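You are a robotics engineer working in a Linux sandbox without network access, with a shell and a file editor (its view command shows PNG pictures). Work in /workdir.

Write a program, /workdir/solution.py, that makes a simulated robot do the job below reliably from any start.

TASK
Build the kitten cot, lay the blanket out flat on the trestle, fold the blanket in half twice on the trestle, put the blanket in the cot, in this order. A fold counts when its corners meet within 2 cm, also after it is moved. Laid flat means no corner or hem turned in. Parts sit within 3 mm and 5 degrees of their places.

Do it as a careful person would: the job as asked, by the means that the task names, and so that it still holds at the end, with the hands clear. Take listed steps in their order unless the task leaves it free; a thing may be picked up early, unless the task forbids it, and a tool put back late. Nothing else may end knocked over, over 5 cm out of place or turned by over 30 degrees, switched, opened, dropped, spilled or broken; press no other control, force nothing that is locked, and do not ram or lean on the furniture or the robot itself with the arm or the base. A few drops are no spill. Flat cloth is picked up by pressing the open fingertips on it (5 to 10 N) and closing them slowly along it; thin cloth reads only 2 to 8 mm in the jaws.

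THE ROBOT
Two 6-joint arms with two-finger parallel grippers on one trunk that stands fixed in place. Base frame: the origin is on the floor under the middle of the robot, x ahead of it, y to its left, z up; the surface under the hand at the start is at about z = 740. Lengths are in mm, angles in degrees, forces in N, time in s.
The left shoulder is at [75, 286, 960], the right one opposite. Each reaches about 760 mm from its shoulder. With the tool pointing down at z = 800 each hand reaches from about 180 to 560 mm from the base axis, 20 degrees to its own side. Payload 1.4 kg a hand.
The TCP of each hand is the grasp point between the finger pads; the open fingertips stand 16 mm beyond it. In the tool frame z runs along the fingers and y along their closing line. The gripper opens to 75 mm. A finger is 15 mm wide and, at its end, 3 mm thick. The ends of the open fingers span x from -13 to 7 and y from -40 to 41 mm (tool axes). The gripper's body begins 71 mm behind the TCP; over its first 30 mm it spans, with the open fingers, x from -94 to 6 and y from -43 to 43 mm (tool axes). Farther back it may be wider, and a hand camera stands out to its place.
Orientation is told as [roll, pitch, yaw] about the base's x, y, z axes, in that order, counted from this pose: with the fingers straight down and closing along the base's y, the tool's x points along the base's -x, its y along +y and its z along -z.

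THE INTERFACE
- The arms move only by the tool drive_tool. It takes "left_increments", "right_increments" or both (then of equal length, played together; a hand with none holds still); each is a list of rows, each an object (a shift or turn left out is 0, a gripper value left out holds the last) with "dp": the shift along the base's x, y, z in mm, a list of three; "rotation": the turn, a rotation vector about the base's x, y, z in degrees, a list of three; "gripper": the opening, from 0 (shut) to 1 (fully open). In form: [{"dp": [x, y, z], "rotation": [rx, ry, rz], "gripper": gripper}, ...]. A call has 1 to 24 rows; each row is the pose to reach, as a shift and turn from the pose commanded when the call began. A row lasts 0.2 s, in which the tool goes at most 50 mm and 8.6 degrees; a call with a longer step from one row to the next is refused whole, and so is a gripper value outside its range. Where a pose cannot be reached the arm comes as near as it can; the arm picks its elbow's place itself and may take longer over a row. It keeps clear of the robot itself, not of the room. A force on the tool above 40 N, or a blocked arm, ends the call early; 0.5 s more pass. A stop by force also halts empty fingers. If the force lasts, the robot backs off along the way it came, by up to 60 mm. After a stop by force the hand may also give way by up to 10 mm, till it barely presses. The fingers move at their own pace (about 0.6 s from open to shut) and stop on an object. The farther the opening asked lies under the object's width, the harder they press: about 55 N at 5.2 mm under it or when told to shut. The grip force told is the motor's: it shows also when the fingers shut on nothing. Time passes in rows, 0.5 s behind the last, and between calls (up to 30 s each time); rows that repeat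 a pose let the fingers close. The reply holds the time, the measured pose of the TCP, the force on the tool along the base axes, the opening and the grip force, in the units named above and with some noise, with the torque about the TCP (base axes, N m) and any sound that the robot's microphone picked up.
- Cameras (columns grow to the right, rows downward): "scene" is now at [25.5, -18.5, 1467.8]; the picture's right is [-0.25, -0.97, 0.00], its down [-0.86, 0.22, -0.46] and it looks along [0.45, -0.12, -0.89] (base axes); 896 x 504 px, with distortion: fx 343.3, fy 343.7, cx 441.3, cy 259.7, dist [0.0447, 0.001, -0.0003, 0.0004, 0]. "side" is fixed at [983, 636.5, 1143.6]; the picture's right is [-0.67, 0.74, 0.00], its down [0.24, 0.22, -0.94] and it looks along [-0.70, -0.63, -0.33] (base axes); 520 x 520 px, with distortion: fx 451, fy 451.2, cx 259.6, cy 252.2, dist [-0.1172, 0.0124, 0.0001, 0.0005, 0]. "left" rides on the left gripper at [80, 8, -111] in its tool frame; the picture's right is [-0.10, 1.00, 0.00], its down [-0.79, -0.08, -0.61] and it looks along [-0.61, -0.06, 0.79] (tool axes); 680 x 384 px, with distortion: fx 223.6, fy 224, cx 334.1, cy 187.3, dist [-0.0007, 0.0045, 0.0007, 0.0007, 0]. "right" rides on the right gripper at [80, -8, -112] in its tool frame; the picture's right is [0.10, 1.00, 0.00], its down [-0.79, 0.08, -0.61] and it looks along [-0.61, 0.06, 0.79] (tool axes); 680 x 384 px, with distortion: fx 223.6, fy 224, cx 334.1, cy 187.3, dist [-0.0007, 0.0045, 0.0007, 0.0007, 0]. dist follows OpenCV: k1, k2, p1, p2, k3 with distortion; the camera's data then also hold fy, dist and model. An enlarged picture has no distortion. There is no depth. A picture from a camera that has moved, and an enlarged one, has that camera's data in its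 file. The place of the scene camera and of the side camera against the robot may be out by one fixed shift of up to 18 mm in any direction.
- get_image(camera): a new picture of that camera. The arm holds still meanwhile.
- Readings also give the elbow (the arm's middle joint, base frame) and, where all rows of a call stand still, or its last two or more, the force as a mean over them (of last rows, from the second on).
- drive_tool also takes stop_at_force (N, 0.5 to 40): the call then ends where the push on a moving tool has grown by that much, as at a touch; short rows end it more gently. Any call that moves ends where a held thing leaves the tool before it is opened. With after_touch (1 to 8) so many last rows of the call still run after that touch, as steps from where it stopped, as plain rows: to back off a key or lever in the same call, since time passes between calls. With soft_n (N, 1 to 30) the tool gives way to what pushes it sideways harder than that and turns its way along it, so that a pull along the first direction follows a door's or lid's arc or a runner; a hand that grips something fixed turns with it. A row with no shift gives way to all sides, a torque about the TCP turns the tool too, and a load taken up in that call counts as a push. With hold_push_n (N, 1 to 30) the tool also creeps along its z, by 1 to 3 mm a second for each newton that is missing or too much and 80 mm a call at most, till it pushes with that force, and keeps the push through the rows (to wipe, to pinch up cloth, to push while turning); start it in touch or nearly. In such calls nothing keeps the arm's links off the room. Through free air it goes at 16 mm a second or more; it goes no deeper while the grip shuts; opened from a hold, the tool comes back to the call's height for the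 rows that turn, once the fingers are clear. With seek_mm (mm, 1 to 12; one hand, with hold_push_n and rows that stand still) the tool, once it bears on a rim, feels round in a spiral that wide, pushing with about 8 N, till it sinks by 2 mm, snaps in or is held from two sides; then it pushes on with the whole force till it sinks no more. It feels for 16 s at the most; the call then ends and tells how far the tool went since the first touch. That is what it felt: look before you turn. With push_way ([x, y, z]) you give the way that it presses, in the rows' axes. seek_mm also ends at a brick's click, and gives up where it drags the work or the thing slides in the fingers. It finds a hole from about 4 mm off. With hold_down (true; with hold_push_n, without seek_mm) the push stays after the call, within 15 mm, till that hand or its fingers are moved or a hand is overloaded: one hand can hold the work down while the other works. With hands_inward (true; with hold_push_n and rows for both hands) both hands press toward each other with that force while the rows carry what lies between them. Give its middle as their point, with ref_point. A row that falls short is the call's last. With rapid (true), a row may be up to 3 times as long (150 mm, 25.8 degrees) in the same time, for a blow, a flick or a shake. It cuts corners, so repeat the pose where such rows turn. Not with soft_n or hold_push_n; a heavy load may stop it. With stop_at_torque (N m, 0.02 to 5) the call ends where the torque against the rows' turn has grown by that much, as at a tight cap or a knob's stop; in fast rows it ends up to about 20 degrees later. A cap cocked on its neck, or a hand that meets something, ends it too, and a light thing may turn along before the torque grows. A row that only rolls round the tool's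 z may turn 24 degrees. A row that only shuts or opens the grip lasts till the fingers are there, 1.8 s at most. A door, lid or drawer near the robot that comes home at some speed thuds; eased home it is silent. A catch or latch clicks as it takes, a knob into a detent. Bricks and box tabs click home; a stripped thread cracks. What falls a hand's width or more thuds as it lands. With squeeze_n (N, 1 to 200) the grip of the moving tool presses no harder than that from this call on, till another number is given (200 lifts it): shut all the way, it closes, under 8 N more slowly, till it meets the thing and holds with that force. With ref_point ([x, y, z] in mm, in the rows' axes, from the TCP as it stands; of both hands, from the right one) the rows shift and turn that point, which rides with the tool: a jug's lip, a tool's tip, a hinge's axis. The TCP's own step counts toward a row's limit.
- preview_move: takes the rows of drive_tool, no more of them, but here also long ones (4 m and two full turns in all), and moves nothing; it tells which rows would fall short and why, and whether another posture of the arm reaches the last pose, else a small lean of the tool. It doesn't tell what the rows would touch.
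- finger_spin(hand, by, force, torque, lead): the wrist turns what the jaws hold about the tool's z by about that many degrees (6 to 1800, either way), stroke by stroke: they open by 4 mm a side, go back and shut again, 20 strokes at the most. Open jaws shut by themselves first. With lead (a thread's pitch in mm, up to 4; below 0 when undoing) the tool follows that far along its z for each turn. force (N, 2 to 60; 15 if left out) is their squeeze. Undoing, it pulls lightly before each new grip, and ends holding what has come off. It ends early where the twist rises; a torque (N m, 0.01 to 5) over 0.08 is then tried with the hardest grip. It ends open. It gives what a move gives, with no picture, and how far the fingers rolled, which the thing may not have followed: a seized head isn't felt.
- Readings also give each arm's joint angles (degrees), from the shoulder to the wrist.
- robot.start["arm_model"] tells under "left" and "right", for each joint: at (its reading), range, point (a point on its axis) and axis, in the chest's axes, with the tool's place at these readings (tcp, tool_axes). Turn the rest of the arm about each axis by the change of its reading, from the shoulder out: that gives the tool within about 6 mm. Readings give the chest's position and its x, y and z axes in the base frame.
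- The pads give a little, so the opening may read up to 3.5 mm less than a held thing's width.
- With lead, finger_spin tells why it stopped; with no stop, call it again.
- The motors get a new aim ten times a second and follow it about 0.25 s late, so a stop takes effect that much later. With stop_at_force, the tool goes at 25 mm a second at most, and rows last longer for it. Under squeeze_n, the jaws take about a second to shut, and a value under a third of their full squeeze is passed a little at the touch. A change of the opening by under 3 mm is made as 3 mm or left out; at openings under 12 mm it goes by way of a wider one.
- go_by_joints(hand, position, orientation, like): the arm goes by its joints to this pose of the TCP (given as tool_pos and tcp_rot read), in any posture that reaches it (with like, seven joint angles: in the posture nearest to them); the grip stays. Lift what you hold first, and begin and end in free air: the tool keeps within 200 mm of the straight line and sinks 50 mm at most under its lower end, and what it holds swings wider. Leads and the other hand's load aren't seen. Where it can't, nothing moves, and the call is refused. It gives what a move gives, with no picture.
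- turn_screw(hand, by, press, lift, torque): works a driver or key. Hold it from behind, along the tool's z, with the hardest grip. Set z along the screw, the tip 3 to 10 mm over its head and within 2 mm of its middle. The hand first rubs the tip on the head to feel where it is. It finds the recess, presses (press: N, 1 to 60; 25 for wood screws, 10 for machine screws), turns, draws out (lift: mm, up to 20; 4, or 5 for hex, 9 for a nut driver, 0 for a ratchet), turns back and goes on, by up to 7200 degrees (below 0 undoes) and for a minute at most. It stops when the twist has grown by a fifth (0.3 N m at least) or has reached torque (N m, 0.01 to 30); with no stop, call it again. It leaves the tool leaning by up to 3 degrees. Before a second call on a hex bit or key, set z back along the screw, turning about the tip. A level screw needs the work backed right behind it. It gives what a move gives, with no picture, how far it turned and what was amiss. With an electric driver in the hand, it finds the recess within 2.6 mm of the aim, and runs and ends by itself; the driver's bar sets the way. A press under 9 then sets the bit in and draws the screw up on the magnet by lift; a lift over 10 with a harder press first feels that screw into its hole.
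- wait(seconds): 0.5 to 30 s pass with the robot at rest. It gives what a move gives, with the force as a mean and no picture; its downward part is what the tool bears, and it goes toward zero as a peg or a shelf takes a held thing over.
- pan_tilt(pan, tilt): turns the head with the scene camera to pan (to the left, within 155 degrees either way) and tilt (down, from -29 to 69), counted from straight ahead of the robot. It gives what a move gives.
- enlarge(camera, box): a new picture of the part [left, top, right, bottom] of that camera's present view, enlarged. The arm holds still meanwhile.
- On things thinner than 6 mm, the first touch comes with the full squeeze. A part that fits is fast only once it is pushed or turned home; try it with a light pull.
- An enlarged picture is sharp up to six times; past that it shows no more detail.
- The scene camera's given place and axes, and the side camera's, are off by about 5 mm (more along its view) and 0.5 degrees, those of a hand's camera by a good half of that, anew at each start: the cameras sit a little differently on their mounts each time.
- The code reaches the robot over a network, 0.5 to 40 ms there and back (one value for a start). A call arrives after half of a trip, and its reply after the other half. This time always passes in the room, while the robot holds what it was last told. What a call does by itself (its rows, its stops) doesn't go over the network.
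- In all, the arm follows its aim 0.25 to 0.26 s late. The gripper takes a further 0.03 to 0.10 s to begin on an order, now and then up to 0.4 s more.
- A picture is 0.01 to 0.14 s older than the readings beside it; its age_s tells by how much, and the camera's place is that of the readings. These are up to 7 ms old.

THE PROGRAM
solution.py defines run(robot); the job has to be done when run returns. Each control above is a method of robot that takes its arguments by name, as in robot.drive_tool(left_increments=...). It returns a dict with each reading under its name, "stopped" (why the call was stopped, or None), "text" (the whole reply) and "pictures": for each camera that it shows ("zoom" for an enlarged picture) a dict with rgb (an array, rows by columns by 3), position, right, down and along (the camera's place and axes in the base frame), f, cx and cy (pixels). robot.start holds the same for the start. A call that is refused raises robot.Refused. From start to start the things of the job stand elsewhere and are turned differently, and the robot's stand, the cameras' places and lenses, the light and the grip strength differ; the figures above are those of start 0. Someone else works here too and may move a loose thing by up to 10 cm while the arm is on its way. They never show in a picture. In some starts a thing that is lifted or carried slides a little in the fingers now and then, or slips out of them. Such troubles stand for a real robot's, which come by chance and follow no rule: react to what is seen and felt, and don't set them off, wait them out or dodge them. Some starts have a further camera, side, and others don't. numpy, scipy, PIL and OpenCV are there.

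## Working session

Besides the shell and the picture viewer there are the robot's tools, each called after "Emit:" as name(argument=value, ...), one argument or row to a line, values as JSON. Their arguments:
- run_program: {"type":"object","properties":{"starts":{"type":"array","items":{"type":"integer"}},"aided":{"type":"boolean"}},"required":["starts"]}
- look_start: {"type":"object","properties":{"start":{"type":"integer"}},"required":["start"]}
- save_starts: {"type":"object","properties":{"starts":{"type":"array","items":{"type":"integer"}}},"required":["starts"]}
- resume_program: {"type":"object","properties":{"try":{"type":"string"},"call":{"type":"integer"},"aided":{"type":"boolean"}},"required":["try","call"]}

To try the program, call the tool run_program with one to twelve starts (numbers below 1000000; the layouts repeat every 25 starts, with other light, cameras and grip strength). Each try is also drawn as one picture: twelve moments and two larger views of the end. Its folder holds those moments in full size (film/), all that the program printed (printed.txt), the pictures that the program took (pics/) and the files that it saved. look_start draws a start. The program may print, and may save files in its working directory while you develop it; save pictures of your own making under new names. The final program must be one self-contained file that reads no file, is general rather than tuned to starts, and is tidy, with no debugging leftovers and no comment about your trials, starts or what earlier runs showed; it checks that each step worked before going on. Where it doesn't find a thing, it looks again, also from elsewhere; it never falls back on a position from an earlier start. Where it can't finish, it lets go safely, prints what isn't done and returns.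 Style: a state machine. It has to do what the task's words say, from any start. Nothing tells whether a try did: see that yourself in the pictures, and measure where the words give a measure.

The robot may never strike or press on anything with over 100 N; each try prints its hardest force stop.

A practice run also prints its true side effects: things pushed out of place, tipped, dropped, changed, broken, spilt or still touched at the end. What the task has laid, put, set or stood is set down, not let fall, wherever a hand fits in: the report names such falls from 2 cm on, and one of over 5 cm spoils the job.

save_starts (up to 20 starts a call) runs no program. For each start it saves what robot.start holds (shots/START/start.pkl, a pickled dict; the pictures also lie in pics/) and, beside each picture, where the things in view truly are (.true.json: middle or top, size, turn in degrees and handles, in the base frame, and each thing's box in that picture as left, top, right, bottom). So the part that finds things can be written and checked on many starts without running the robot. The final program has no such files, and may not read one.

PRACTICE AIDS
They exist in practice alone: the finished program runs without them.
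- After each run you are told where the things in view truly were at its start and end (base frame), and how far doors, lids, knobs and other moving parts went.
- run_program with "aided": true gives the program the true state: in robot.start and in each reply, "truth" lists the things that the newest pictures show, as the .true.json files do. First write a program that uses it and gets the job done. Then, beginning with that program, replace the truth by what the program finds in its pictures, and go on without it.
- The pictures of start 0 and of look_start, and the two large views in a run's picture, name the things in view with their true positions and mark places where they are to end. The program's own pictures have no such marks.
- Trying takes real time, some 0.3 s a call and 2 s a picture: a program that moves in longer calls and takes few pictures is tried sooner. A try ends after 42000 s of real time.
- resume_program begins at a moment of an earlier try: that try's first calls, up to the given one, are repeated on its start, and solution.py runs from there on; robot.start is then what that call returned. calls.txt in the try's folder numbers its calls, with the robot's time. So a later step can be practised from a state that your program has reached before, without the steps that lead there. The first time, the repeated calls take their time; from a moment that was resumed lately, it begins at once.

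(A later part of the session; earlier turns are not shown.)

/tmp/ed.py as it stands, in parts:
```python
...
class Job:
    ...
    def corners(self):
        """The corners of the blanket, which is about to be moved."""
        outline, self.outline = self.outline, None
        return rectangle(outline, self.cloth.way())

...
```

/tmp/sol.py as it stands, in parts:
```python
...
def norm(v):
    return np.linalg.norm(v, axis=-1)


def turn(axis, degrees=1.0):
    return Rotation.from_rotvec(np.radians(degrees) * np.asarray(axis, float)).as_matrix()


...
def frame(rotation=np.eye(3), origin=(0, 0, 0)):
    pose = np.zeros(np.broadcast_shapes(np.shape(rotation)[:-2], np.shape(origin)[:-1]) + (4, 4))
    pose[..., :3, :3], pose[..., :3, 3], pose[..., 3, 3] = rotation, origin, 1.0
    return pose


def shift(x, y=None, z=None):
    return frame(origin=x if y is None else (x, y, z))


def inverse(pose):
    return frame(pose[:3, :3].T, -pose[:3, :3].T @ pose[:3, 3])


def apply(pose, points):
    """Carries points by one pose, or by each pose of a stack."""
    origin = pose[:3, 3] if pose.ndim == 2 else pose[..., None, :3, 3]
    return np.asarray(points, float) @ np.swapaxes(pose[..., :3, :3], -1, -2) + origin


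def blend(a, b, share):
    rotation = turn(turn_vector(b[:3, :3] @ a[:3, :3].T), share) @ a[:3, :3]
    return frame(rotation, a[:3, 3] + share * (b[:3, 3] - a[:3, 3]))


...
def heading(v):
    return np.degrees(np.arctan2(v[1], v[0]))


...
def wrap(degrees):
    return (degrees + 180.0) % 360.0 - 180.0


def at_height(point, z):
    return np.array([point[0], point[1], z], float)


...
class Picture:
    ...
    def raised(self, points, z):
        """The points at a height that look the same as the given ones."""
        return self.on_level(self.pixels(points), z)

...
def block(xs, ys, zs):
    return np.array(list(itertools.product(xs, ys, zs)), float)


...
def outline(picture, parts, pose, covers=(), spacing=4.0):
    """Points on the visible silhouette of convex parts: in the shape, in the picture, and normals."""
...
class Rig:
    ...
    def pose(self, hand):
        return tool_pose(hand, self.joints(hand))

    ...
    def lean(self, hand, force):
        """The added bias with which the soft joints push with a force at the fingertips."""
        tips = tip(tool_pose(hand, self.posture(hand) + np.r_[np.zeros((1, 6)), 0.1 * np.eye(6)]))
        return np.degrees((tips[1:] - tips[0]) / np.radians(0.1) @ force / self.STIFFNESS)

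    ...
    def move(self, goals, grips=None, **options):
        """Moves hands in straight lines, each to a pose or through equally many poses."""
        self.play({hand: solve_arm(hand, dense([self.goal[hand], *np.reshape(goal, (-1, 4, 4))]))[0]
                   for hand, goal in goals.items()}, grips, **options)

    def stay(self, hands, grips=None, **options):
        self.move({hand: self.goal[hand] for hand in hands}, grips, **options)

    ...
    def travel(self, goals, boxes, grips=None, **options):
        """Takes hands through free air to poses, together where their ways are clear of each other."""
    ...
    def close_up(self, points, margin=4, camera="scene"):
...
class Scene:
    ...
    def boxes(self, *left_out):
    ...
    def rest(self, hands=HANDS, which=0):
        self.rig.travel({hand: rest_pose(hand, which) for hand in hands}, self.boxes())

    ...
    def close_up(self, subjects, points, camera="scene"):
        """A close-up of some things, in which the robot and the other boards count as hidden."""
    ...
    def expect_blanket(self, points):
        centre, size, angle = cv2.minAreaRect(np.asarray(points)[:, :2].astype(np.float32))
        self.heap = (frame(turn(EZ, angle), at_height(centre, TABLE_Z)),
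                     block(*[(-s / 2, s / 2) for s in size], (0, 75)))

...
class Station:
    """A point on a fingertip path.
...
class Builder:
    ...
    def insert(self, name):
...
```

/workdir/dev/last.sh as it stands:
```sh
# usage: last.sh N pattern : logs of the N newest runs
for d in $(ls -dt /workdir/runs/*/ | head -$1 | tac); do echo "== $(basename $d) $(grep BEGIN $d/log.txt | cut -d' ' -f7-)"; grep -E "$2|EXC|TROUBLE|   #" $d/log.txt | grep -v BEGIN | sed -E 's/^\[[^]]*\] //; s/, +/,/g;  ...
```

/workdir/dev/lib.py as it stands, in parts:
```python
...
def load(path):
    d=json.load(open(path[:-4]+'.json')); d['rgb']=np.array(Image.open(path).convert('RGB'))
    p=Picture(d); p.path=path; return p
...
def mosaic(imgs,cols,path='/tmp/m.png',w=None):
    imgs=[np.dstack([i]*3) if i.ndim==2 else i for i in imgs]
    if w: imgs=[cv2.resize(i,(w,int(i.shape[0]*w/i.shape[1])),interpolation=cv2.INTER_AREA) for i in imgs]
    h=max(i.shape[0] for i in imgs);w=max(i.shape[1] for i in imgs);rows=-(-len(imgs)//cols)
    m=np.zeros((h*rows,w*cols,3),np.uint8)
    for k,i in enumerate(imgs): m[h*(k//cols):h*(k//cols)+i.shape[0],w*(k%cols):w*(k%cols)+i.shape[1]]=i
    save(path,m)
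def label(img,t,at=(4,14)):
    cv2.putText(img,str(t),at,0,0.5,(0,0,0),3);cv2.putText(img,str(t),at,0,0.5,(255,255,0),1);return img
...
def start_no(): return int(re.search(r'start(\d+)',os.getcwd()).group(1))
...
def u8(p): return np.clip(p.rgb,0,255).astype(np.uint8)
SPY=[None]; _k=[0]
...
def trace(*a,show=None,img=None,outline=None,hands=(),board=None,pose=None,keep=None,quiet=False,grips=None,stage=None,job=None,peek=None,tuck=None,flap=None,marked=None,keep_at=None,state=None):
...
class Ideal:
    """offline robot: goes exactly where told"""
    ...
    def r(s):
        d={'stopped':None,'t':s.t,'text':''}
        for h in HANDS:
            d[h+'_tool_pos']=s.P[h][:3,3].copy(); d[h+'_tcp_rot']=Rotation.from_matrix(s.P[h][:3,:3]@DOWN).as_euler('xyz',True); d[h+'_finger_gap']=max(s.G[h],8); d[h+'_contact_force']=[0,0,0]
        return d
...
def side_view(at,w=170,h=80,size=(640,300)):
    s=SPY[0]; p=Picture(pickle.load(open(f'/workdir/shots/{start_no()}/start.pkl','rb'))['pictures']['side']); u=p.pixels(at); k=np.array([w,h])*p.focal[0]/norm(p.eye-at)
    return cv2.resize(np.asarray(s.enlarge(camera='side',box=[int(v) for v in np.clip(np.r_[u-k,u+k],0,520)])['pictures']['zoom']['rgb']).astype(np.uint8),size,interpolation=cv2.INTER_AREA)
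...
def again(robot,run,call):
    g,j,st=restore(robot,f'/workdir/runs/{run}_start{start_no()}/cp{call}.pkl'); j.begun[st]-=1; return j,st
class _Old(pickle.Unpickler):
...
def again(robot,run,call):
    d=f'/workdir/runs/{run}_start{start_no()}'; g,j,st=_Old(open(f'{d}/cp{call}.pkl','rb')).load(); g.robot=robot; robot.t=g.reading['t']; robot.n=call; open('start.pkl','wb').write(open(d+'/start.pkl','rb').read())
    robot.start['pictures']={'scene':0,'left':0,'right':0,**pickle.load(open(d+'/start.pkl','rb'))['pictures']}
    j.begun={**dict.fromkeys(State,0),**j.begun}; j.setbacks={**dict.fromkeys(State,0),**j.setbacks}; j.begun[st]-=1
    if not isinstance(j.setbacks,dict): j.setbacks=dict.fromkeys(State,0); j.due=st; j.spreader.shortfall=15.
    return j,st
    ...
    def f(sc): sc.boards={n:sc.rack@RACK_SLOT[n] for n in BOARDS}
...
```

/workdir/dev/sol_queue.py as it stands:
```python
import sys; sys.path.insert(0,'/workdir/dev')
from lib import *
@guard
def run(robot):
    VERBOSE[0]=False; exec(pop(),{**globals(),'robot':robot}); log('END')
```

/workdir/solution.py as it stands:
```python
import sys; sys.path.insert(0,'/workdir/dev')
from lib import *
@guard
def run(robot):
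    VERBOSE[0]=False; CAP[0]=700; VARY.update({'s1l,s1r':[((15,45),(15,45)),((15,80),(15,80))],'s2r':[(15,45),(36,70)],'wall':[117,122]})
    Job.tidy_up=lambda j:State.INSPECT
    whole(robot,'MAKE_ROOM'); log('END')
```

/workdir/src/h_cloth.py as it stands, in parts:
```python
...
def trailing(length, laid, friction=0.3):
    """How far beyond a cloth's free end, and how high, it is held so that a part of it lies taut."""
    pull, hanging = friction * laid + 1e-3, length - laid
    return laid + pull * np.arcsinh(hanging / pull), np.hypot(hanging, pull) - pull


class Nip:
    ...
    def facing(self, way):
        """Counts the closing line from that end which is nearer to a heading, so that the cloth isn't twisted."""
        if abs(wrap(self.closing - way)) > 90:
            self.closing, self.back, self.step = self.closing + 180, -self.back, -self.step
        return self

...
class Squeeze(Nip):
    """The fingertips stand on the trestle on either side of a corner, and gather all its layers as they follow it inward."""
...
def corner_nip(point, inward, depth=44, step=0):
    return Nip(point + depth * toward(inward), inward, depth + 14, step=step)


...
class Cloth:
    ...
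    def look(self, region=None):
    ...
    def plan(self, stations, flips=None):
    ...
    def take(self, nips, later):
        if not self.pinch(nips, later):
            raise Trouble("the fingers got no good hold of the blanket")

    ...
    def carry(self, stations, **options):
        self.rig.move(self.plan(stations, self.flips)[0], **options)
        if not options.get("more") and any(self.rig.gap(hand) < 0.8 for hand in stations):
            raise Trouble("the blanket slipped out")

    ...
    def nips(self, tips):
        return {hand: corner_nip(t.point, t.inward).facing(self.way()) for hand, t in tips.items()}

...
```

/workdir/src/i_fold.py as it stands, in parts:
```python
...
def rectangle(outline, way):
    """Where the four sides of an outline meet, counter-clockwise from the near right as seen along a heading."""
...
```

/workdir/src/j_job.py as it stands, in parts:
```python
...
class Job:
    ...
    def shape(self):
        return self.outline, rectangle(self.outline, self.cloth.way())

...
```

```bash
cd /workdir && sed -n '1,182p;424,458p' src/e_survey.py; sed -n '136,195p' src/g_build.py
```

```text
# ---------------------------------------------------------------- finding the things

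HAND_MARKS = np.array([(0, 38, 0), (0, -38, 0), (86, 0, -120)], float)
STANDING = ((0.01, 0.01, 5), (20, 20, 0.05))
RESTS = [np.array(q, float) for q in ((135, 35, 55, 80, 0, 0), (-15, 5, 80, 75, 0, 0), (100, -12, 95, 80, 0, 0))]


def rest_pose(hand, which=0):
    return tool_pose(hand, RESTS[which] * (SIDE[hand], 1, 1, 1, 1, 1))


def colour_masks(picture):
    red, blue = tints(picture.rgb)
    light = cv2.GaussianBlur(picture.rgb[..., 1], (0, 0), 0.8)
    green = (red < -0.11) & (blue > -0.42) & (blue < -0.04)
    level = np.median(light[green]) if green.any() else 100.0
    return {"green": green, "lawn": (red < 0) & (blue < -0.45),
            "wood": (red > 0.13) & (red < 0.5) & (blue < -0.3),
            "cloth": (red > 0.17) & (blue > -0.14) & (red + blue > 0.17),
            "white": (np.abs(red - 0.02) < 0.11) & (blue > -0.26) & (light > min(1.05 * level, 150))}


def largest(mask, share=1.0):
    """The largest patch of a mask, with those that have a given share of its size."""
    labels = ndimage.label(mask)[0]
    sizes = np.bincount(labels.ravel(), mask.ravel())
    return (sizes >= max(share * sizes.max(), 1))[labels]


def opened(mask, size):
    return cv2.morphologyEx(mask.view(np.uint8), cv2.MORPH_OPEN, np.ones((size, size), np.uint8)).view(bool)


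class Outline:
    """The blanket's silhouette, laid onto the trestle: points 2 mm apart, counter-clockwise."""

    def __init__(self, picture, on_table, needed=True, level=TABLE_Z + 4):
        self.picture, self.points = picture, np.zeros((0, 3))
        mask = opened(colour_masks(picture)["cloth"], 3).view(np.uint8)
        mask = cv2.morphologyEx(mask, cv2.MORPH_CLOSE, np.ones((3, 3), np.uint8))
        rims = [picture.on_level(rim[:, 0], level) for rim in
                cv2.findContours(mask, cv2.RETR_EXTERNAL, cv2.CHAIN_APPROX_NONE)[0] if len(rim) > 60]
        rims = [rim for rim in rims if on_table(rim).mean() > 0.5 and abs(enclosed(rim)) > 8000]
        if rims:
            rim = max(rims, key=lambda rim: abs(enclosed(rim)))
            rim = ndimage.gaussian_filter1d(rim if enclosed(rim) > 0 else rim[::-1], 1.5, axis=0, mode="wrap")
            rim = np.r_[rim, rim[:1]]
            run = np.r_[0, np.cumsum(norm(np.diff(rim, axis=0)))]
            self.points = np.stack([np.interp(np.arange(0, run[-1] - 1, 2.0), run, c) for c in rim.T], 1)
            self.area = enclosed(self.points)
            self.outward = np.cross(unit(np.roll(self.points, -3, 0) - np.roll(self.points, 3, 0)), EZ)
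        elif needed:
            raise Unseen("the blanket is not in sight")

    def tips(self):
        """The points where the outline sticks out, the most corner-like first."""
        points, tips = self.points, []
        bend = turning(points, 12)
        for index in np.flatnonzero((bend == ndimage.maximum_filter1d(bend, 21, mode="wrap")) & (bend > 35)):
            near = (index + np.arange(-4, 5)) % len(points)
            tips.append(Tip(points, near[np.argmax(turning(points, 4)[near])]))
        return sorted(tips, key=lambda tip: -tip.score)

    def follow(self, old, part, guess):
        """The slide, near a guess, that lays a part of an older outline onto this one where it borders on the trestle."""
        bare = sample(colour_masks(self.picture)["green"].astype(np.float32), self.picture.pixels(self.points + 6 * self.outward)) > 0.5
        for reach in (60, 40, 25, 15, 8, 4, 3, 3):
            points, outward = apply(guess, old.points[part]), old.outward[part] @ guess[:3, :3].T
            offsets, middle = self.points - points[:, None], points.mean(0)
            faces = bare & (np.abs(np.cross(offsets, outward[:, None])[..., 2]) < 1.3) & (outward @ self.outward.T > 0.85)
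            misses = np.where(faces, (offsets * outward[:, None]).sum(-1), 1e6)
            misses = misses[np.arange(len(points)), np.abs(misses).argmin(1)]
            slopes = np.c_[outward[:, :2], np.radians(np.cross(points - middle, outward)[:, 2])]
            weighted = slopes.T / (1 + (misses / reach) ** 2) ** 2
            x, y, angle = np.linalg.solve(weighted @ slopes + np.eye(3), weighted @ misses)
            guess = shift(middle + (x, y, 0)) @ frame(turn(EZ, angle)) @ shift(-middle) @ guess
        trace("follow", apply(guess, old.points[part].mean(0)) - old.points[part].mean(0), heading(guess[:3, 0]), np.linalg.eigvalsh(weighted @ slopes))
        if np.linalg.eigvalsh(weighted @ slopes)[0] < 4:
            raise Unseen("too little of the blanket's hem is in sight")
        return guess

    def hem(self, corner, goal):
        """For what share of 30 cm a hem can be followed from a corner toward a point, on the trestle or on other layers."""
        along, runs = unit(at_height(goal - corner, 0)), np.arange(30, 330, 5)
        red = np.log(cv2.GaussianBlur(self.picture.rgb[..., 0], (0, 0), 1.2) + 5)
        strip = sample(red, self.picture.pixels(corner + runs[:, None, None] * along + np.arange(-122, 123)[:, None] * np.cross(EZ, along)))
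        steps = ndimage.maximum_filter1d(np.clip(np.abs(strip[:, 4:] - strip[:, :-4]) / 0.03 - 1, 0, 1), 7, 1)
        slants, bows = block(np.arange(-80, 81, 2), np.arange(-80, 81, 8), [0]).T[:2, :, None]
        return steps[np.arange(len(runs)), (120 + runs / 330 * (slants + bows * (1 - runs / 330))).astype(int)].mean(1).max()


class Tip:
    """A point of an outline, with the two edges that meet there and how much it looks like a true corner."""

    def __init__(self, points, index):
        self.index, self.point = index, points[index]
        arms = [points[(index + way * np.arange(2, 16)) % len(points)] for way in (1, -1)]
        self.edges = unit([arm[-4:].mean(0) - arm[:4].mean(0) for arm in arms])
        self.inward = heading(self.edges.sum(0))
        self.angle = np.degrees(np.arccos(self.edges[0] @ self.edges[1]))
        self.bow = max(np.abs(np.cross(edge, arm - arm.mean(0))[:, 2]).max() for edge, arm in zip(self.edges, arms))
        self.score = np.exp(-((self.angle - 88) / 22) ** 2 - (self.bow / 1.5) ** 2)


def turning(points, span):
    """By how many degrees a closed line turns left over a span of points on either side."""
    before, after = points - np.roll(points, span, 0), np.roll(points, -span, 0) - points
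    return np.degrees(np.arctan2(np.cross(before, after)[:, 2], (before * after).sum(1)))


def enclosed(points):
    return np.cross(points, np.roll(points, -1, 0))[:, 2].sum() / 2


class Scene:
    """Where the things of the job are, as far as they have been seen."""

    def __init__(self, rig):
        self.rig = rig
        self.table = self.table_size = self.cot = self.leaflet = self.rack = self.heap = None
        self.boards, self.seated, self.sightings = {}, [], {hand: [] for hand in HANDS}

    def boxes(self, *left_out):
        items = [(pose, np.concatenate(BOARDS[name])) for name, pose in self.boards.items() if name not in left_out]
        if self.cot is not None and "cot" not in left_out:
            items += [(self.cot, part) for part in COT_BOXES]
        if self.heap is not None and "blanket" not in left_out:
            items.append(self.heap)
        if self.rack is not None and "rack" not in left_out:
            items.append((self.rack, RACK))
        if self.leaflet is not None and "leaflet" not in left_out:
            items.append((self.leaflet @ frame(turn(EX, -26.6)), block((-210, 210), (0, 110), (0, 297))))
        return BODY + Boxes(items + ([] if "table" in left_out else TABLE_TOP.items))

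    def room(self, points, **moved):
        """How far points on the trestle are from the things that stand on it, some of which may be thought of as moved."""
        things = ((moved.get(name, getattr(self, name)), part) for name, part in (("cot", COT_RIM), ("rack", RACK), ("leaflet", LEAFLET[0])))
        return Boxes((pose, np.r_[part - 500 * EZ, part + 500 * EZ]) for pose, part in things if pose is not None).distance(points)

    def rest(self, hands=HANDS, which=0):
        self.rig.travel({hand: rest_pose(hand, which) for hand in hands}, self.boxes())

    def step_aside(self, hands, points):
        """Moves arms as little as it takes for the head camera to see the points."""
        rig, goals = self.rig, {}
        for hand in hands:
            if sight(rig.view.eye, points, rig.balls(hand)).min() > 12:
                continue
            now = rig.posture(hand)
            joints = np.array([(SIDE[hand] * swing, *bends, 0, np.clip(now[5] + SIDE[hand] * swing - now[0], -100, 100))
                               for swing in range(-40, 146, 5)
                               for bends in ((-12, 110, 70), (10, 95, 65), (35, 60, 70), (60, 30, 60))], float)
            balls = arm_balls(hand, joints)
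            costs = (np.abs(joints - now).max(1) + 6 * np.maximum(15 - sight(rig.view.eye, points, balls).min(1), 0)
                     + 1e3 * (np.minimum(clearance(balls, self.boxes()), between(balls, rig.balls(OTHER[hand]))) < 35))
            goals[hand] = tool_pose(hand, joints[np.argmin(costs)])
        if goals:
            rig.travel(goals, self.boxes())

    def make_way(self, hand, poses):
        """Takes the other arm out of the way of a hand that is to go to these poses."""
        rig = self.rig
        balls = arm_balls(hand, solve_arm(hand, np.asarray(poses))[0], load=rig.load[hand])
        for which in (2, 0):
            if between(balls, rig.balls(OTHER[hand])).min() < 80:
                self.rest([OTHER[hand]], which)

    def close_up(self, subjects, points, camera="scene"):
        """A close-up of some things, in which the robot and the other boards count as hidden."""
        rig = self.rig
        picture = rig.close_up(points, 8, camera)
        solids = [apply(pose, part * (1.02, 1.6, 1.03)) for name, pose in self.boards.items() if name not in subjects
                  for part in BOARDS[name]]
        for hand in HANDS:
            if "cot" in subjects and len(rig.load[hand]):
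                solids.append(apply(rig.pose(hand), rig.load[hand][:, None, :3] + block(*[(-8, 8)] * 3)).reshape(-1, 3))
            picture.hidden |= shade(picture, arm_balls(hand, rig.joints(hand), rig.gap(hand)), 3 if hand == camera else 9)
        picture.hidden |= fill(picture, solids + ([] if camera in HANDS else [BEAM + 3 * EX]))
        return picture

    def find_blanket(self):
        """The blanket's outline, from a close-up of where it was or else from a search of the trestle."""
        rig = self.rig
        for search in (self.heap is None, True):
            if search:
                around = Outline(rig.look(), self.on_table).points
            else:
                around = apply(self.heap[0], self.heap[1] * (1, 1, 0))
            picture = rig.close_up(around, 14)
            outline = Outline(picture, self.on_table, search)
            if len(outline.points) and picture.shows(picture.pixels(outline.points), 3).all():
                break
        self.expect_blanket(outline.points)
        return outline

    def expect_blanket(self, points):
        centre, size, angle = cv2.minAreaRect(np.asarray(points)[:, :2].astype(np.float32))
        self.heap = (frame(turn(EZ, angle), at_height(centre, TABLE_Z)),
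                     block(*[(-s / 2, s / 2) for s in size], (0, 75)))

    def on_table(self, points, inset=0.0):
        return (np.abs(apply(inverse(self.table), points)[..., :2]) < self.table_size / 2 - inset).all(-1)

    def survey(self):
        self.balance_colours()
        self.rest()
        self.face_table()
        self.find_cot()
        self.level_camera()
        self.find_table(self.rig.view)
        self.find_leaflet()
        self.find_blanket()
        self.seek_rack(list(BOARDS))
        self.rest(which=2)
        self.calibrate()
    def free_for_cot(self, poses, margin):
        """Which poses have the cot on the trestle and clear of the other things."""
        scene = self.scene
        around = scene.boxes("cot", "table", *scene.seated)
        rim = np.concatenate([COT_RIM] + [apply(SEATS[name], part[::2]) for name in scene.seated for part in BOARDS[name]])
        brink = np.clip(astray(poses, scene.cot) / 4, 12, 36)[..., None, None]
        return (scene.on_table(apply(poses, FEET), brink).all(-1)
                & (around.distance(apply(poses, rim)).min(-1) > min(around.distance(apply(scene.cot, rim)).min(), margin)))

    def steer_cot(self, goal, tolerance):
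        """Slides the cot to a pose in as many pulls as it takes; a pull turns it by about a degree in 5 mm at most."""
        def way_left(cot):
            far, turned = norm(cot[:2, 3] - goal[:2, 3]), 5 * abs(wrap(heading(cot[:3, 0]) - heading(goal[:3, 0])))
            return max(far, turned) + 0.3 * min(far, turned)

        for pulls in range(7):
            trace("astray", astray(self.scene.cot, goal))
            if astray(self.scene.cot, goal) < tolerance + 3 * pulls:
                return
            self.drag_cot(lambda cot: way_left(cot) / 20, 8000, min(1.3 * way_left(self.scene.cot), 260))
        raise Trouble("the cot does not go where it is to be")

    def drag_cot(self, cost_of, count, longest=100):
        """Slides the cot by a rail to the pose of least cost that one pull can bring it to."""
        rig, scene = self.rig, self.scene
        holds, slides = drags(self.rng, count, longest)
        fits = self.free_for_cot(scene.cot @ slides[:, 1:], 8).all(1) & (BODY.distance(apply(scene.cot, holds)) > 75)
        if self.spared is not None:
            fits &= norm(holds - self.spared) > 150
        holds, slides, best = holds[fits], slides[fits], (np.inf, None, None)
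        costs = np.array([cost_of(end) for end in scene.cot @ slides[:, -1]])
        for i, hand in itertools.product(np.argsort(costs)[:600], set(HANDS) - {self.holder}):
            if costs[i] >= best[0]:
                break
            grasps = frame(turn(EZ, 90), holds[i]) @ plate_grasps([0], [0], range(-60, 61, 10))
            poses = scene.cot @ slides[i][:, None] @ grasps
            digging = poses[0, :, :3, 2] @ unit(poses[-1, 0, :3, 3] - poses[0, 0, :3, 3])
            strains = (strain(rig, hand, poses[0], scene.boxes("blanket"), margin=0)
                       + strain(rig, hand, np.r_[poses, poses @ STAND_OFF], scene.boxes("cot", "blanket", *scene.seated)).max(0)
                       + (1 + grasps[:, 2, 2]) + 20 * np.maximum(digging, 0) ** 2)
            if costs[i] + 0.3 * strains.min() < best[0]:
                best = costs[i] + 0.3 * strains.min(), hand, poses[:, np.argmin(strains)]
        cost, hand, poses = best
        if not np.isfinite(cost):
            raise Trouble("the cot can't be brought within reach")
        goal = poses[-1] @ inverse(poses[0]) @ scene.cot
        trace("drag", hand, cost, poses[0, :3, 3], poses[0, :3, 2], "to", goal[:3, 3], heading(goal[:3, 0]))
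        scene.make_way(hand, poses)
        self.approach(hand, poses[0])
        before = scene.cot
        scene.find_cot()
        if apart(before, scene.cot)[0] < 5 and self.take(hand, poses[0]):
            try:
                rig.move({hand: poses[1:]}, pace=0.25)
                rig.settle([hand], 4, 2)
            finally:
                scene.expect_cot(poses[np.argmin(norm(tip(poses) - tip(rig.pose(hand))))] @ inverse(poses[0]) @ scene.cot)
            self.release(hand)
        scene.find_cot()
```

```bash
cd /workdir && cat > dev/t2.py <<'E'
R=dict(mode='edge',depth=44,step=8,inset=28,nod=35,nod_end=25,drag=20,low=14,push=4,flap=30,open=45,back=12,wide=0,fr=0.3,splay=0,goal=(500,70),press=8)
def offs(c,tag,way,pts=None,size=400):
    if SPY[0] is None: print(tag); return
    at=(tip(c.rig.pose('left'))+tip(c.rig.pose('right')))/2; at=at_height(at,(at[2]+760)/2)
    p=c.rig.close_up(at+block((-130,260),(-190,190),[0]) if pts is None else pts,4); C=np.array(SPY[0].T['blanket']['own_corners'],float)[c.ids][[1,0,3,2]]
    img=cv2.resize(u8(p),(p.size[0]*size//p.size[1],size),interpolation=cv2.INTER_AREA)
    if 'side' in SPY[0].start['pictures'] and R.get('side',1): img=np.concatenate([img,side_view(at if pts is None else C.mean(0),230,200,(460,400))],1)
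    trace('OFF'+tag,*((C[1:]-C[0])@turn(EZ,way)).round().astype(int).tolist(),'z',int(C[0,2]-740),'max',int(max(norm((p-q)[:2]) for p in C for q in C)),[c.rig.gap(h) for h in HANDS],img=img)
def turn_round(f,outline,corners):
    cloth,rig=f.cloth,f.rig
    way=heading(corners[1:3].mean(0)-corners[[0,3]].mean(0)); start=frame(turn(EZ,way),corners.mean(0)); end=frame(turn(EZ,cloth.way(90)),at_height(R['goal'],TABLE_Z))
    spots={'left':(55,80),'right':(-45,-75)}
    st={h:[Station(apply(pl,(*spots[h],up)),heading(pl[:3,0])-45,care=(0.6,0.4,0.6),opening=30,margin=2,give=0) for s,up in ((0,80),(0,12),(.25,12),(.5,12),(.75,12),(1,12),(1,80)) for pl in [blend(start,end,s)]] for h in HANDS}
    paths=cloth.plan(st)[0]
    rig.travel({h:p[0] for h,p in paths.items()},f.scene.boxes(),dict.fromkeys(HANDS,30)); free=rig.sag(HANDS)
    rig.move({h:p[1] for h,p in paths.items()},bias={h:free[h]+rig.lean(h,-R['push']*EZ) for h in HANDS},pace=.5,more=True)
    rig.move({h:p[2:-1] for h,p in paths.items()},pace=.35); trace('turned',[(tip(rig.pose(h))-tip(rig.goal[h]),rig.goal[h][:3,2]) for h in HANDS])
    rig.move({h:[shift(30*EZ)@rig.pose(h),p[-1]] for h,p in paths.items()},bias=free,pace=.5)
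class Carry:
    def __init__(s,outline,corners):
        way=heading(corners[1:3].mean(0)-corners[[0,3]].mean(0)); rim=outline.picture.raised(outline.points,TABLE_Z+12)
        low,high=np.percentile(rim@turn(EZ,way),(5,95),0); s.start,s.length,s.width=frame(turn(EZ,way))@shift(low[0],(low[1]+high[1])/2,TABLE_Z),*(high-low)[:2]
        s.nips={}
        for h,side in SIDE.items():
            if R['mode']=='edge': n=Nip(apply(s.start,(R['depth'],side*(s.width/2-R['inset']),0)),way,R['depth']+14,step=R['step'])
            if R['mode']=='corner': n=corner_nip(apply(s.start,(0,side*s.width/2,0)),way-45*side,R['depth']+12,R['step'])
            if R['mode']=='squeeze': n=Squeeze(rim,way-45*side,70)
            s.nips[h]=n.facing(way)
        s.holds={h:apply(inverse(s.start),n.point+getattr(n,'slide',0)) for h,n in s.nips.items()}; s.twist={h:wrap(n.closing-way) for h,n in s.nips.items()}
        s.hanging=s.length-R['flap']
    def stations(s,place,course):
        return {h:[Station(apply(place,(run,s.holds[h][1]+side*R['wide'],up)),heading(place[:3,0])+s.twist[h],tilt*np.cos(np.radians(s.twist[h])),(0.5,0.3,0.4),opening=20,margin=2,give=30*int(share),sway=tilt*np.sin(np.radians(s.twist[h]))*SW)
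                   for run,up in course for share in [np.clip(up/100-0.3,0,1)] for tilt in [R['nod']*share+R['nod_end']*(1-share)]] for h,side in SIDE.items()}
    def lift(s):
        return s.stations(s.start,[(s.length-run,up+10) for run,up in [trailing(s.hanging,k*s.hanging,.2) for k in (.7,.4,.1)]]+[(s.length-30,s.hanging+70)])
    def descent(s,bed):
        course=[(0,s.hanging+55)]+[trailing(s.hanging,k*s.hanging,R['fr']) for k in (.01,.2,.4,.6,.75)]
        return s.stations(bed,[(s.length+R['drag']-run,up+8) for run,up in course]+[(R['flap'],R['low'])])
SW=-1
def carry_trial(f,o,corners,bed=None):
    c,rig=f.cloth,f.rig; t=Carry(o,corners); bed=t.start if bed is None else bed(t); way=heading(t.start[:3,0]); P['press']=R['press']
    c.take(t.nips,{h:t.lift()[h][1::2]+t.descent(bed)[h][1::5] for h in HANDS}); offs(c,'nip',way)
    c.carry(t.lift(),pace=.4); d=t.descent(bed); c.carry({h:d[h][:1] for h in HANDS},pace=.4); rig.stay(HANDS,bias=rig.sag(HANDS,.7),rows=4); way=heading(bed[:3,0]); offs(c,'hang',way); trace('z',[rig.goal[h][:3,2] for h in HANDS])
    c.carry({h:d[h][1:] for h in HANDS},pace=.35); offs(c,'laid',way); trace('z',[rig.goal[h][:3,2] for h in HANDS])
    c.flips={}; rig.move({h:shift(-R['back']*bed[:3,0])@rig.goal[h] for h in HANDS},dict.fromkeys(HANDS,(10,R['open'])),rows=5,more=True)
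    rig.move({h:shift(90*EZ-20*bed[:3,0])@rig.goal[h] for h in HANDS},pace=.4); return way
def try_t2(robot,run,call,**k):
    j,st=again(robot,run,call); R.update(k); c,f=j.cloth,j.folder; offs(c,'start',c.way(-90),j.outline.points)
    turn_round(f,*j.shape()); o=c.look(); offs(c,'turned',c.way(),o.points)
    way=carry_trial(f,o,rectangle(o,c.way())); o=c.look(); offs(c,'end',way,o.points)
E
echo "exec(compile(open('/workdir/dev/t2.py').read(),'t2','exec'))" >> dev/lib.py
cat > dev/off_t2.py <<'E'
import sys; sys.path.insert(0,'/workdir/dev')
import lib,copy
from lib import *
for mode in ('edge','corner','squeeze'):
    g,j,st=lib._Old(open(f'/workdir/runs/098_start{sys.argv[1]}/cp{sys.argv[2]}.pkl','rb')).load(); r=Ideal(); r.P=dict(g.sent); g.robot=r; c,f=j.cloth,j.folder; R['mode']=mode
    o,co=j.shape(); turn_round(f,o,co); M=frame(turn(EZ,90),at_height(R['goal'],TABLE_Z))@shift(-co.mean(0)); o.points=apply(M,o.points); j.scene.rest(which=2); j.scene.expect_blanket(o.points)
    print(mode); carry_trial(f,o,rectangle(o,c.way()))
E
python3 dev/off_t2.py 12 102 2>&1 | cut -c1-200; python3 -c "
import pickle
for s in (12,15,2,7,13): print(s,list(pickle.load(open(f'/workdir/runs/098_start{s}/start.pkl','rb'))['pictures']))"
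```

```text
turned [(array([ -9.5,   8.1, -15.3]), array([ 0. , -0.4, -0.9])), (array([ -1.1,  -3.9, -13.2]), array([ 0.2,  0.4, -0.9]))]
edge
pressed [(array([-16.9,  15.8, -22.9]), array([ 0.1, -0.4, -0.9])), (array([-20.8, -18.5, -22.4]), array([ 0.2,  0.2, -1. ]))]
pinched [('l', 8, array([ 2,  0, 47])), ('r', 8, array([ 2,  0, 47]))]
nip
hang
z [array([ 0.7, -0.5, -0.6]), array([ 0.7,  0.3, -0.6])]
laid
z [array([ 0.4, -0.2, -0.9]), array([ 0.4,  0.6, -0.7])]
turned [(array([ -9.5,   8.1, -15.3]), array([ 0. , -0.4, -0.9])), (array([ -1.1,  -3.9, -13.2]), array([ 0.2,  0.4, -0.9]))]
corner
pressed [(array([-12.3,  10.4, -15.2]), array([ 0.1, -0.1, -1. ])), (array([-12.1, -20.3, -23.5]), array([-0. ,  0.2, -1. ]))]
pinched [('l', 8, array([ 2, -2, 47])), ('r', 8, array([ 2,  2, 47]))]
nip
hang
z [array([ 0.8, -0.1, -0.5]), array([ 0.6,  0.7, -0.4])]
laid
z [array([ 0.2, -0.5, -0.8]), array([ 0.3, -0. , -1. ])]
turned [(array([ -9.5,   8.1, -15.3]), array([ 0. , -0.4, -0.9])), (array([ -1.1,  -3.9, -13.2]), array([ 0.2,  0.4, -0.9]))]
squeeze
pressed [(array([-30.1,  14.5, -20. ]), array([ 0.3, -0.4, -0.9])), (array([-33.8, -31.6, -34.2]), array([ 0.5,  0.4, -0.8]))]
pinched [('l', 8, array([ 11, -13,  46])), ('r', 8, array([18, 15, 46]))]
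nip
hang
z [array([ 0.7, -0.6, -0.4]), array([ 0.8,  0.6, -0.2])]
laid
z [array([ 0.3, -0.3, -0.9]), array([ 0.6,  0.5, -0.6])]
12 ['scene', 'right', 'left', 'side']
15 ['scene', 'right', 'left', 'side']
2 ['scene', 'right', 'left', 'side']
7 ['scene', 'right', 'left', 'side']
13 ['scene', 'right', 'left', 'side']
```

```bash
cd /workdir && cat >> dev/t2.py <<'E'
CALL={12:102,7:136,15:129,2:130,13:156}
def t2(robot,**k): try_t2(robot,'098',CALL[start_no()],**k)
E
printf "t2(robot,mode='edge')\nt2(robot,mode='corner')\n" > dev/queue.txt; cp dev/sol_queue.py solution.py
```

```text
(no output)
```

Emit:
resume_program(
  try="098_start12",
  call=102,
  aided=true,
)

```text
start 12: the program ran to its end; ended at 261 s after 32 calls; force stops 0; side effects: none; picture: runs/099_start12/film.png
truly, at the start (base frame, mm): headboard middle [432.0, 232.0, 820.0], turned 12.0 degrees; footboard middle [443.0, 183.0, 781.0], turned 12.0 degrees; blanket middle [467.0, -175.0, 764.0], its own corners [[423.0, -102.0, 755.0], [554.0, -69.0, 751.0], [430.0, -196.0, 776.0], [301.0, -252.0, 743.0]], 22% lying open; trestle top [630.0, -100.0, 740.0], turned -90.0 degrees; cot top [485.0, -520.0, 768.0], turned -90.0 degrees; board rack middle [437.0, 207.0, 753.0], turned 12.0 degrees; kitten cot middle [485.0, -520.0, 782.0], turned -90.0 degrees
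truly, at the end (base frame, mm): headboard middle [430.0, 422.0, 820.0], turned 12.0 degrees; footboard middle [441.0, 374.0, 781.0], turned 12.0 degrees; blanket middle [521.0, 61.0, 751.0], its own corners [[673.0, 102.0, 752.0], [633.0, 142.0, 758.0], [663.0, 122.0, 743.0], [668.0, 125.0, 749.0]], 27% lying open; trestle top [630.0, -100.0, 740.0], turned -90.0 degrees; cot top [485.0, -520.0, 768.0], turned -90.0 degrees; board rack middle [435.0, 398.0, 753.0], turned 12.0 degrees; cot leaflet middle [805.0, 35.0, 873.0], turned -85.0 degrees; kitten cot middle [485.0, -520.0, 782.0], turned -90.0 degrees
```

Emit:
resume_program(
  try="098_start12",
  call=102,
  aided=true,
)

```text
start 12: the program ran to its end; ended at 264 s after 33 calls; force stops 0; side effects: none; picture: runs/100_start12/film.png
truly, at the start (base frame, mm): headboard middle [432.0, 232.0, 820.0], turned 12.0 degrees; footboard middle [443.0, 183.0, 781.0], turned 12.0 degrees; blanket middle [467.0, -175.0, 764.0], its own corners [[423.0, -102.0, 755.0], [554.0, -69.0, 751.0], [430.0, -196.0, 776.0], [301.0, -252.0, 743.0]], 22% lying open; trestle top [630.0, -100.0, 740.0], turned -90.0 degrees; cot top [485.0, -520.0, 768.0], turned -90.0 degrees; board rack middle [437.0, 207.0, 753.0], turned 12.0 degrees; kitten cot middle [485.0, -520.0, 782.0], turned -90.0 degrees
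truly, at the end (base frame, mm): headboard middle [430.0, 422.0, 820.0], turned 12.0 degrees; footboard middle [441.0, 374.0, 781.0], turned 12.0 degrees; blanket middle [522.0, 52.0, 752.0], its own corners [[667.0, 95.0, 758.0], [639.0, 127.0, 759.0], [674.0, 92.0, 743.0], [676.0, 96.0, 748.0]], 27% lying open; trestle top [630.0, -100.0, 740.0], turned -90.0 degrees; cot top [485.0, -520.0, 768.0], turned -90.0 degrees; board rack middle [435.0, 398.0, 753.0], turned 12.0 degrees; kitten cot middle [485.0, -520.0, 782.0], turned -90.0 degrees
```

```bash
cd /workdir; bash dev/last.sh 2 "OFF|turned|pressed|pinched|z "; cat > dev/offp.py <<'E'
import sys; sys.path.insert(0,'/workdir/dev')
from lib import *
ds=sorted(glob.glob('/workdir/runs/*/'),key=os.path.getmtime)[-int(sys.argv[1]):]; pat=sys.argv[2] if len(sys.argv)>2 else 'OFF(turned|nip|hang|laid|end)|pinched'
ims=[label(np.array(Image.open(f).convert('RGB')),d.split('/')[-2][:3]+' '+f.split('_')[-1][:-4]) for d in ds for f in sorted(glob.glob(d+'d*.jpg')) if re.search(pat,f)]
mosaic(ims,int(sys.argv[3]) if len(sys.argv)>3 else 3,w=int(sys.argv[4]) if len(sys.argv)>4 else 640)
E
rm -f /tmp/m.png; python3 dev/offp.py 2
```

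```text
== 099_start12 2027 t2(robot,mode='edge')
OFFstart [7,4,3] [16,11,8] [-9,-6,20] z 3 max 30 [30.4,29.6] 
turned [(([18.9,5.2,3.8]),([0. ,-0.4,-0.9])),(([6.1,-3.9,6.2]),([0.2,0.4,-0.9]))] 
OFFturned [7,5,3] [16,11,10] [-19,7,19] z 3 max 35 [30.4,29.6] 
pressed [(([0.5,0.8,2.5]),([0.1,-0.4,-0.9])),(([1.3,-1.1,1.8]),([0.2,0.2,-1. ]))] 
pinched [('l',8.0,([0,-1,43])),('r',9.7,([-1,2,40]))] CORNER [[193,12,-21]] CORNER [[196,155,-18]] 
OFFnip [5,6,3] [14,12,10] [-19,4,19] z 3 max 34 [8.0,9.7] 
OFFhang [20,-2,9] [22,-10,14] [29,21,75] z 50 max 35 [7.2,9.3] 
z [([0.7,-0.5,-0.5]),([0.7,0.5,-0.5])] 
OFFlaid [4,4,6] [12,-18,9] [-34,14,15] z 3 max 56 [7.0,9.1] 
z [([0.2,-0.7,-0.7]),([0.4,-0.1,-0.9])] 
OFFend [4,4,6] [13,-18,9] [-33,15,15] z 3 max 56 [45.2,44.6] 
== 100_start12 2027 t2(robot,mode='corner')
OFFstart [7,4,3] [16,11,8] [-9,-6,20] z 3 max 30 [30.4,29.6] 
turned [(([19.9,5.1,3.1]),([0. ,-0.4,-0.9])),(([5.5,-4. ,6.1]),([0.2,0.4,-0.9]))] 
OFFturned [6,5,3] [16,11,10] [-18,7,19] z 3 max 34 [30.4,29.6] 
pressed [(([0.6,0.2,1.6]),([0.1,-0. ,-1. ])),(([1. ,-0.7,1.3]),([-0.1,0.3,-1. ]))] 
pinched [('l',8.6,([0,0,42])),('r',9.1,([-1,0,38]))] CORNER [[125,155,-20]] CORNER [[245,-36,-16]] 
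OFFnip [6,6,3] [14,13,10] [-18,3,19] z 3 max 33 [8.6,9.1] 
OFFhang [14,3,7] [20,4,25] [13,32,70] z 61 max 34 [8.0,8.6] 
z [([0.8,-0.4,-0.5]),([0.7,0.5,-0.4])] 
OFFlaid [1,4,5] [-7,2,15] [-42,28,16] z 3 max 50 [7.8,8.2] 
z [([0.3,-0.1,-1. ]),([0.1,0.5,-0.8])] 
OFFend [1,4,5] [-7,2,15] [-41,28,16] z 3 max 49 [45.4,44.6] 
```

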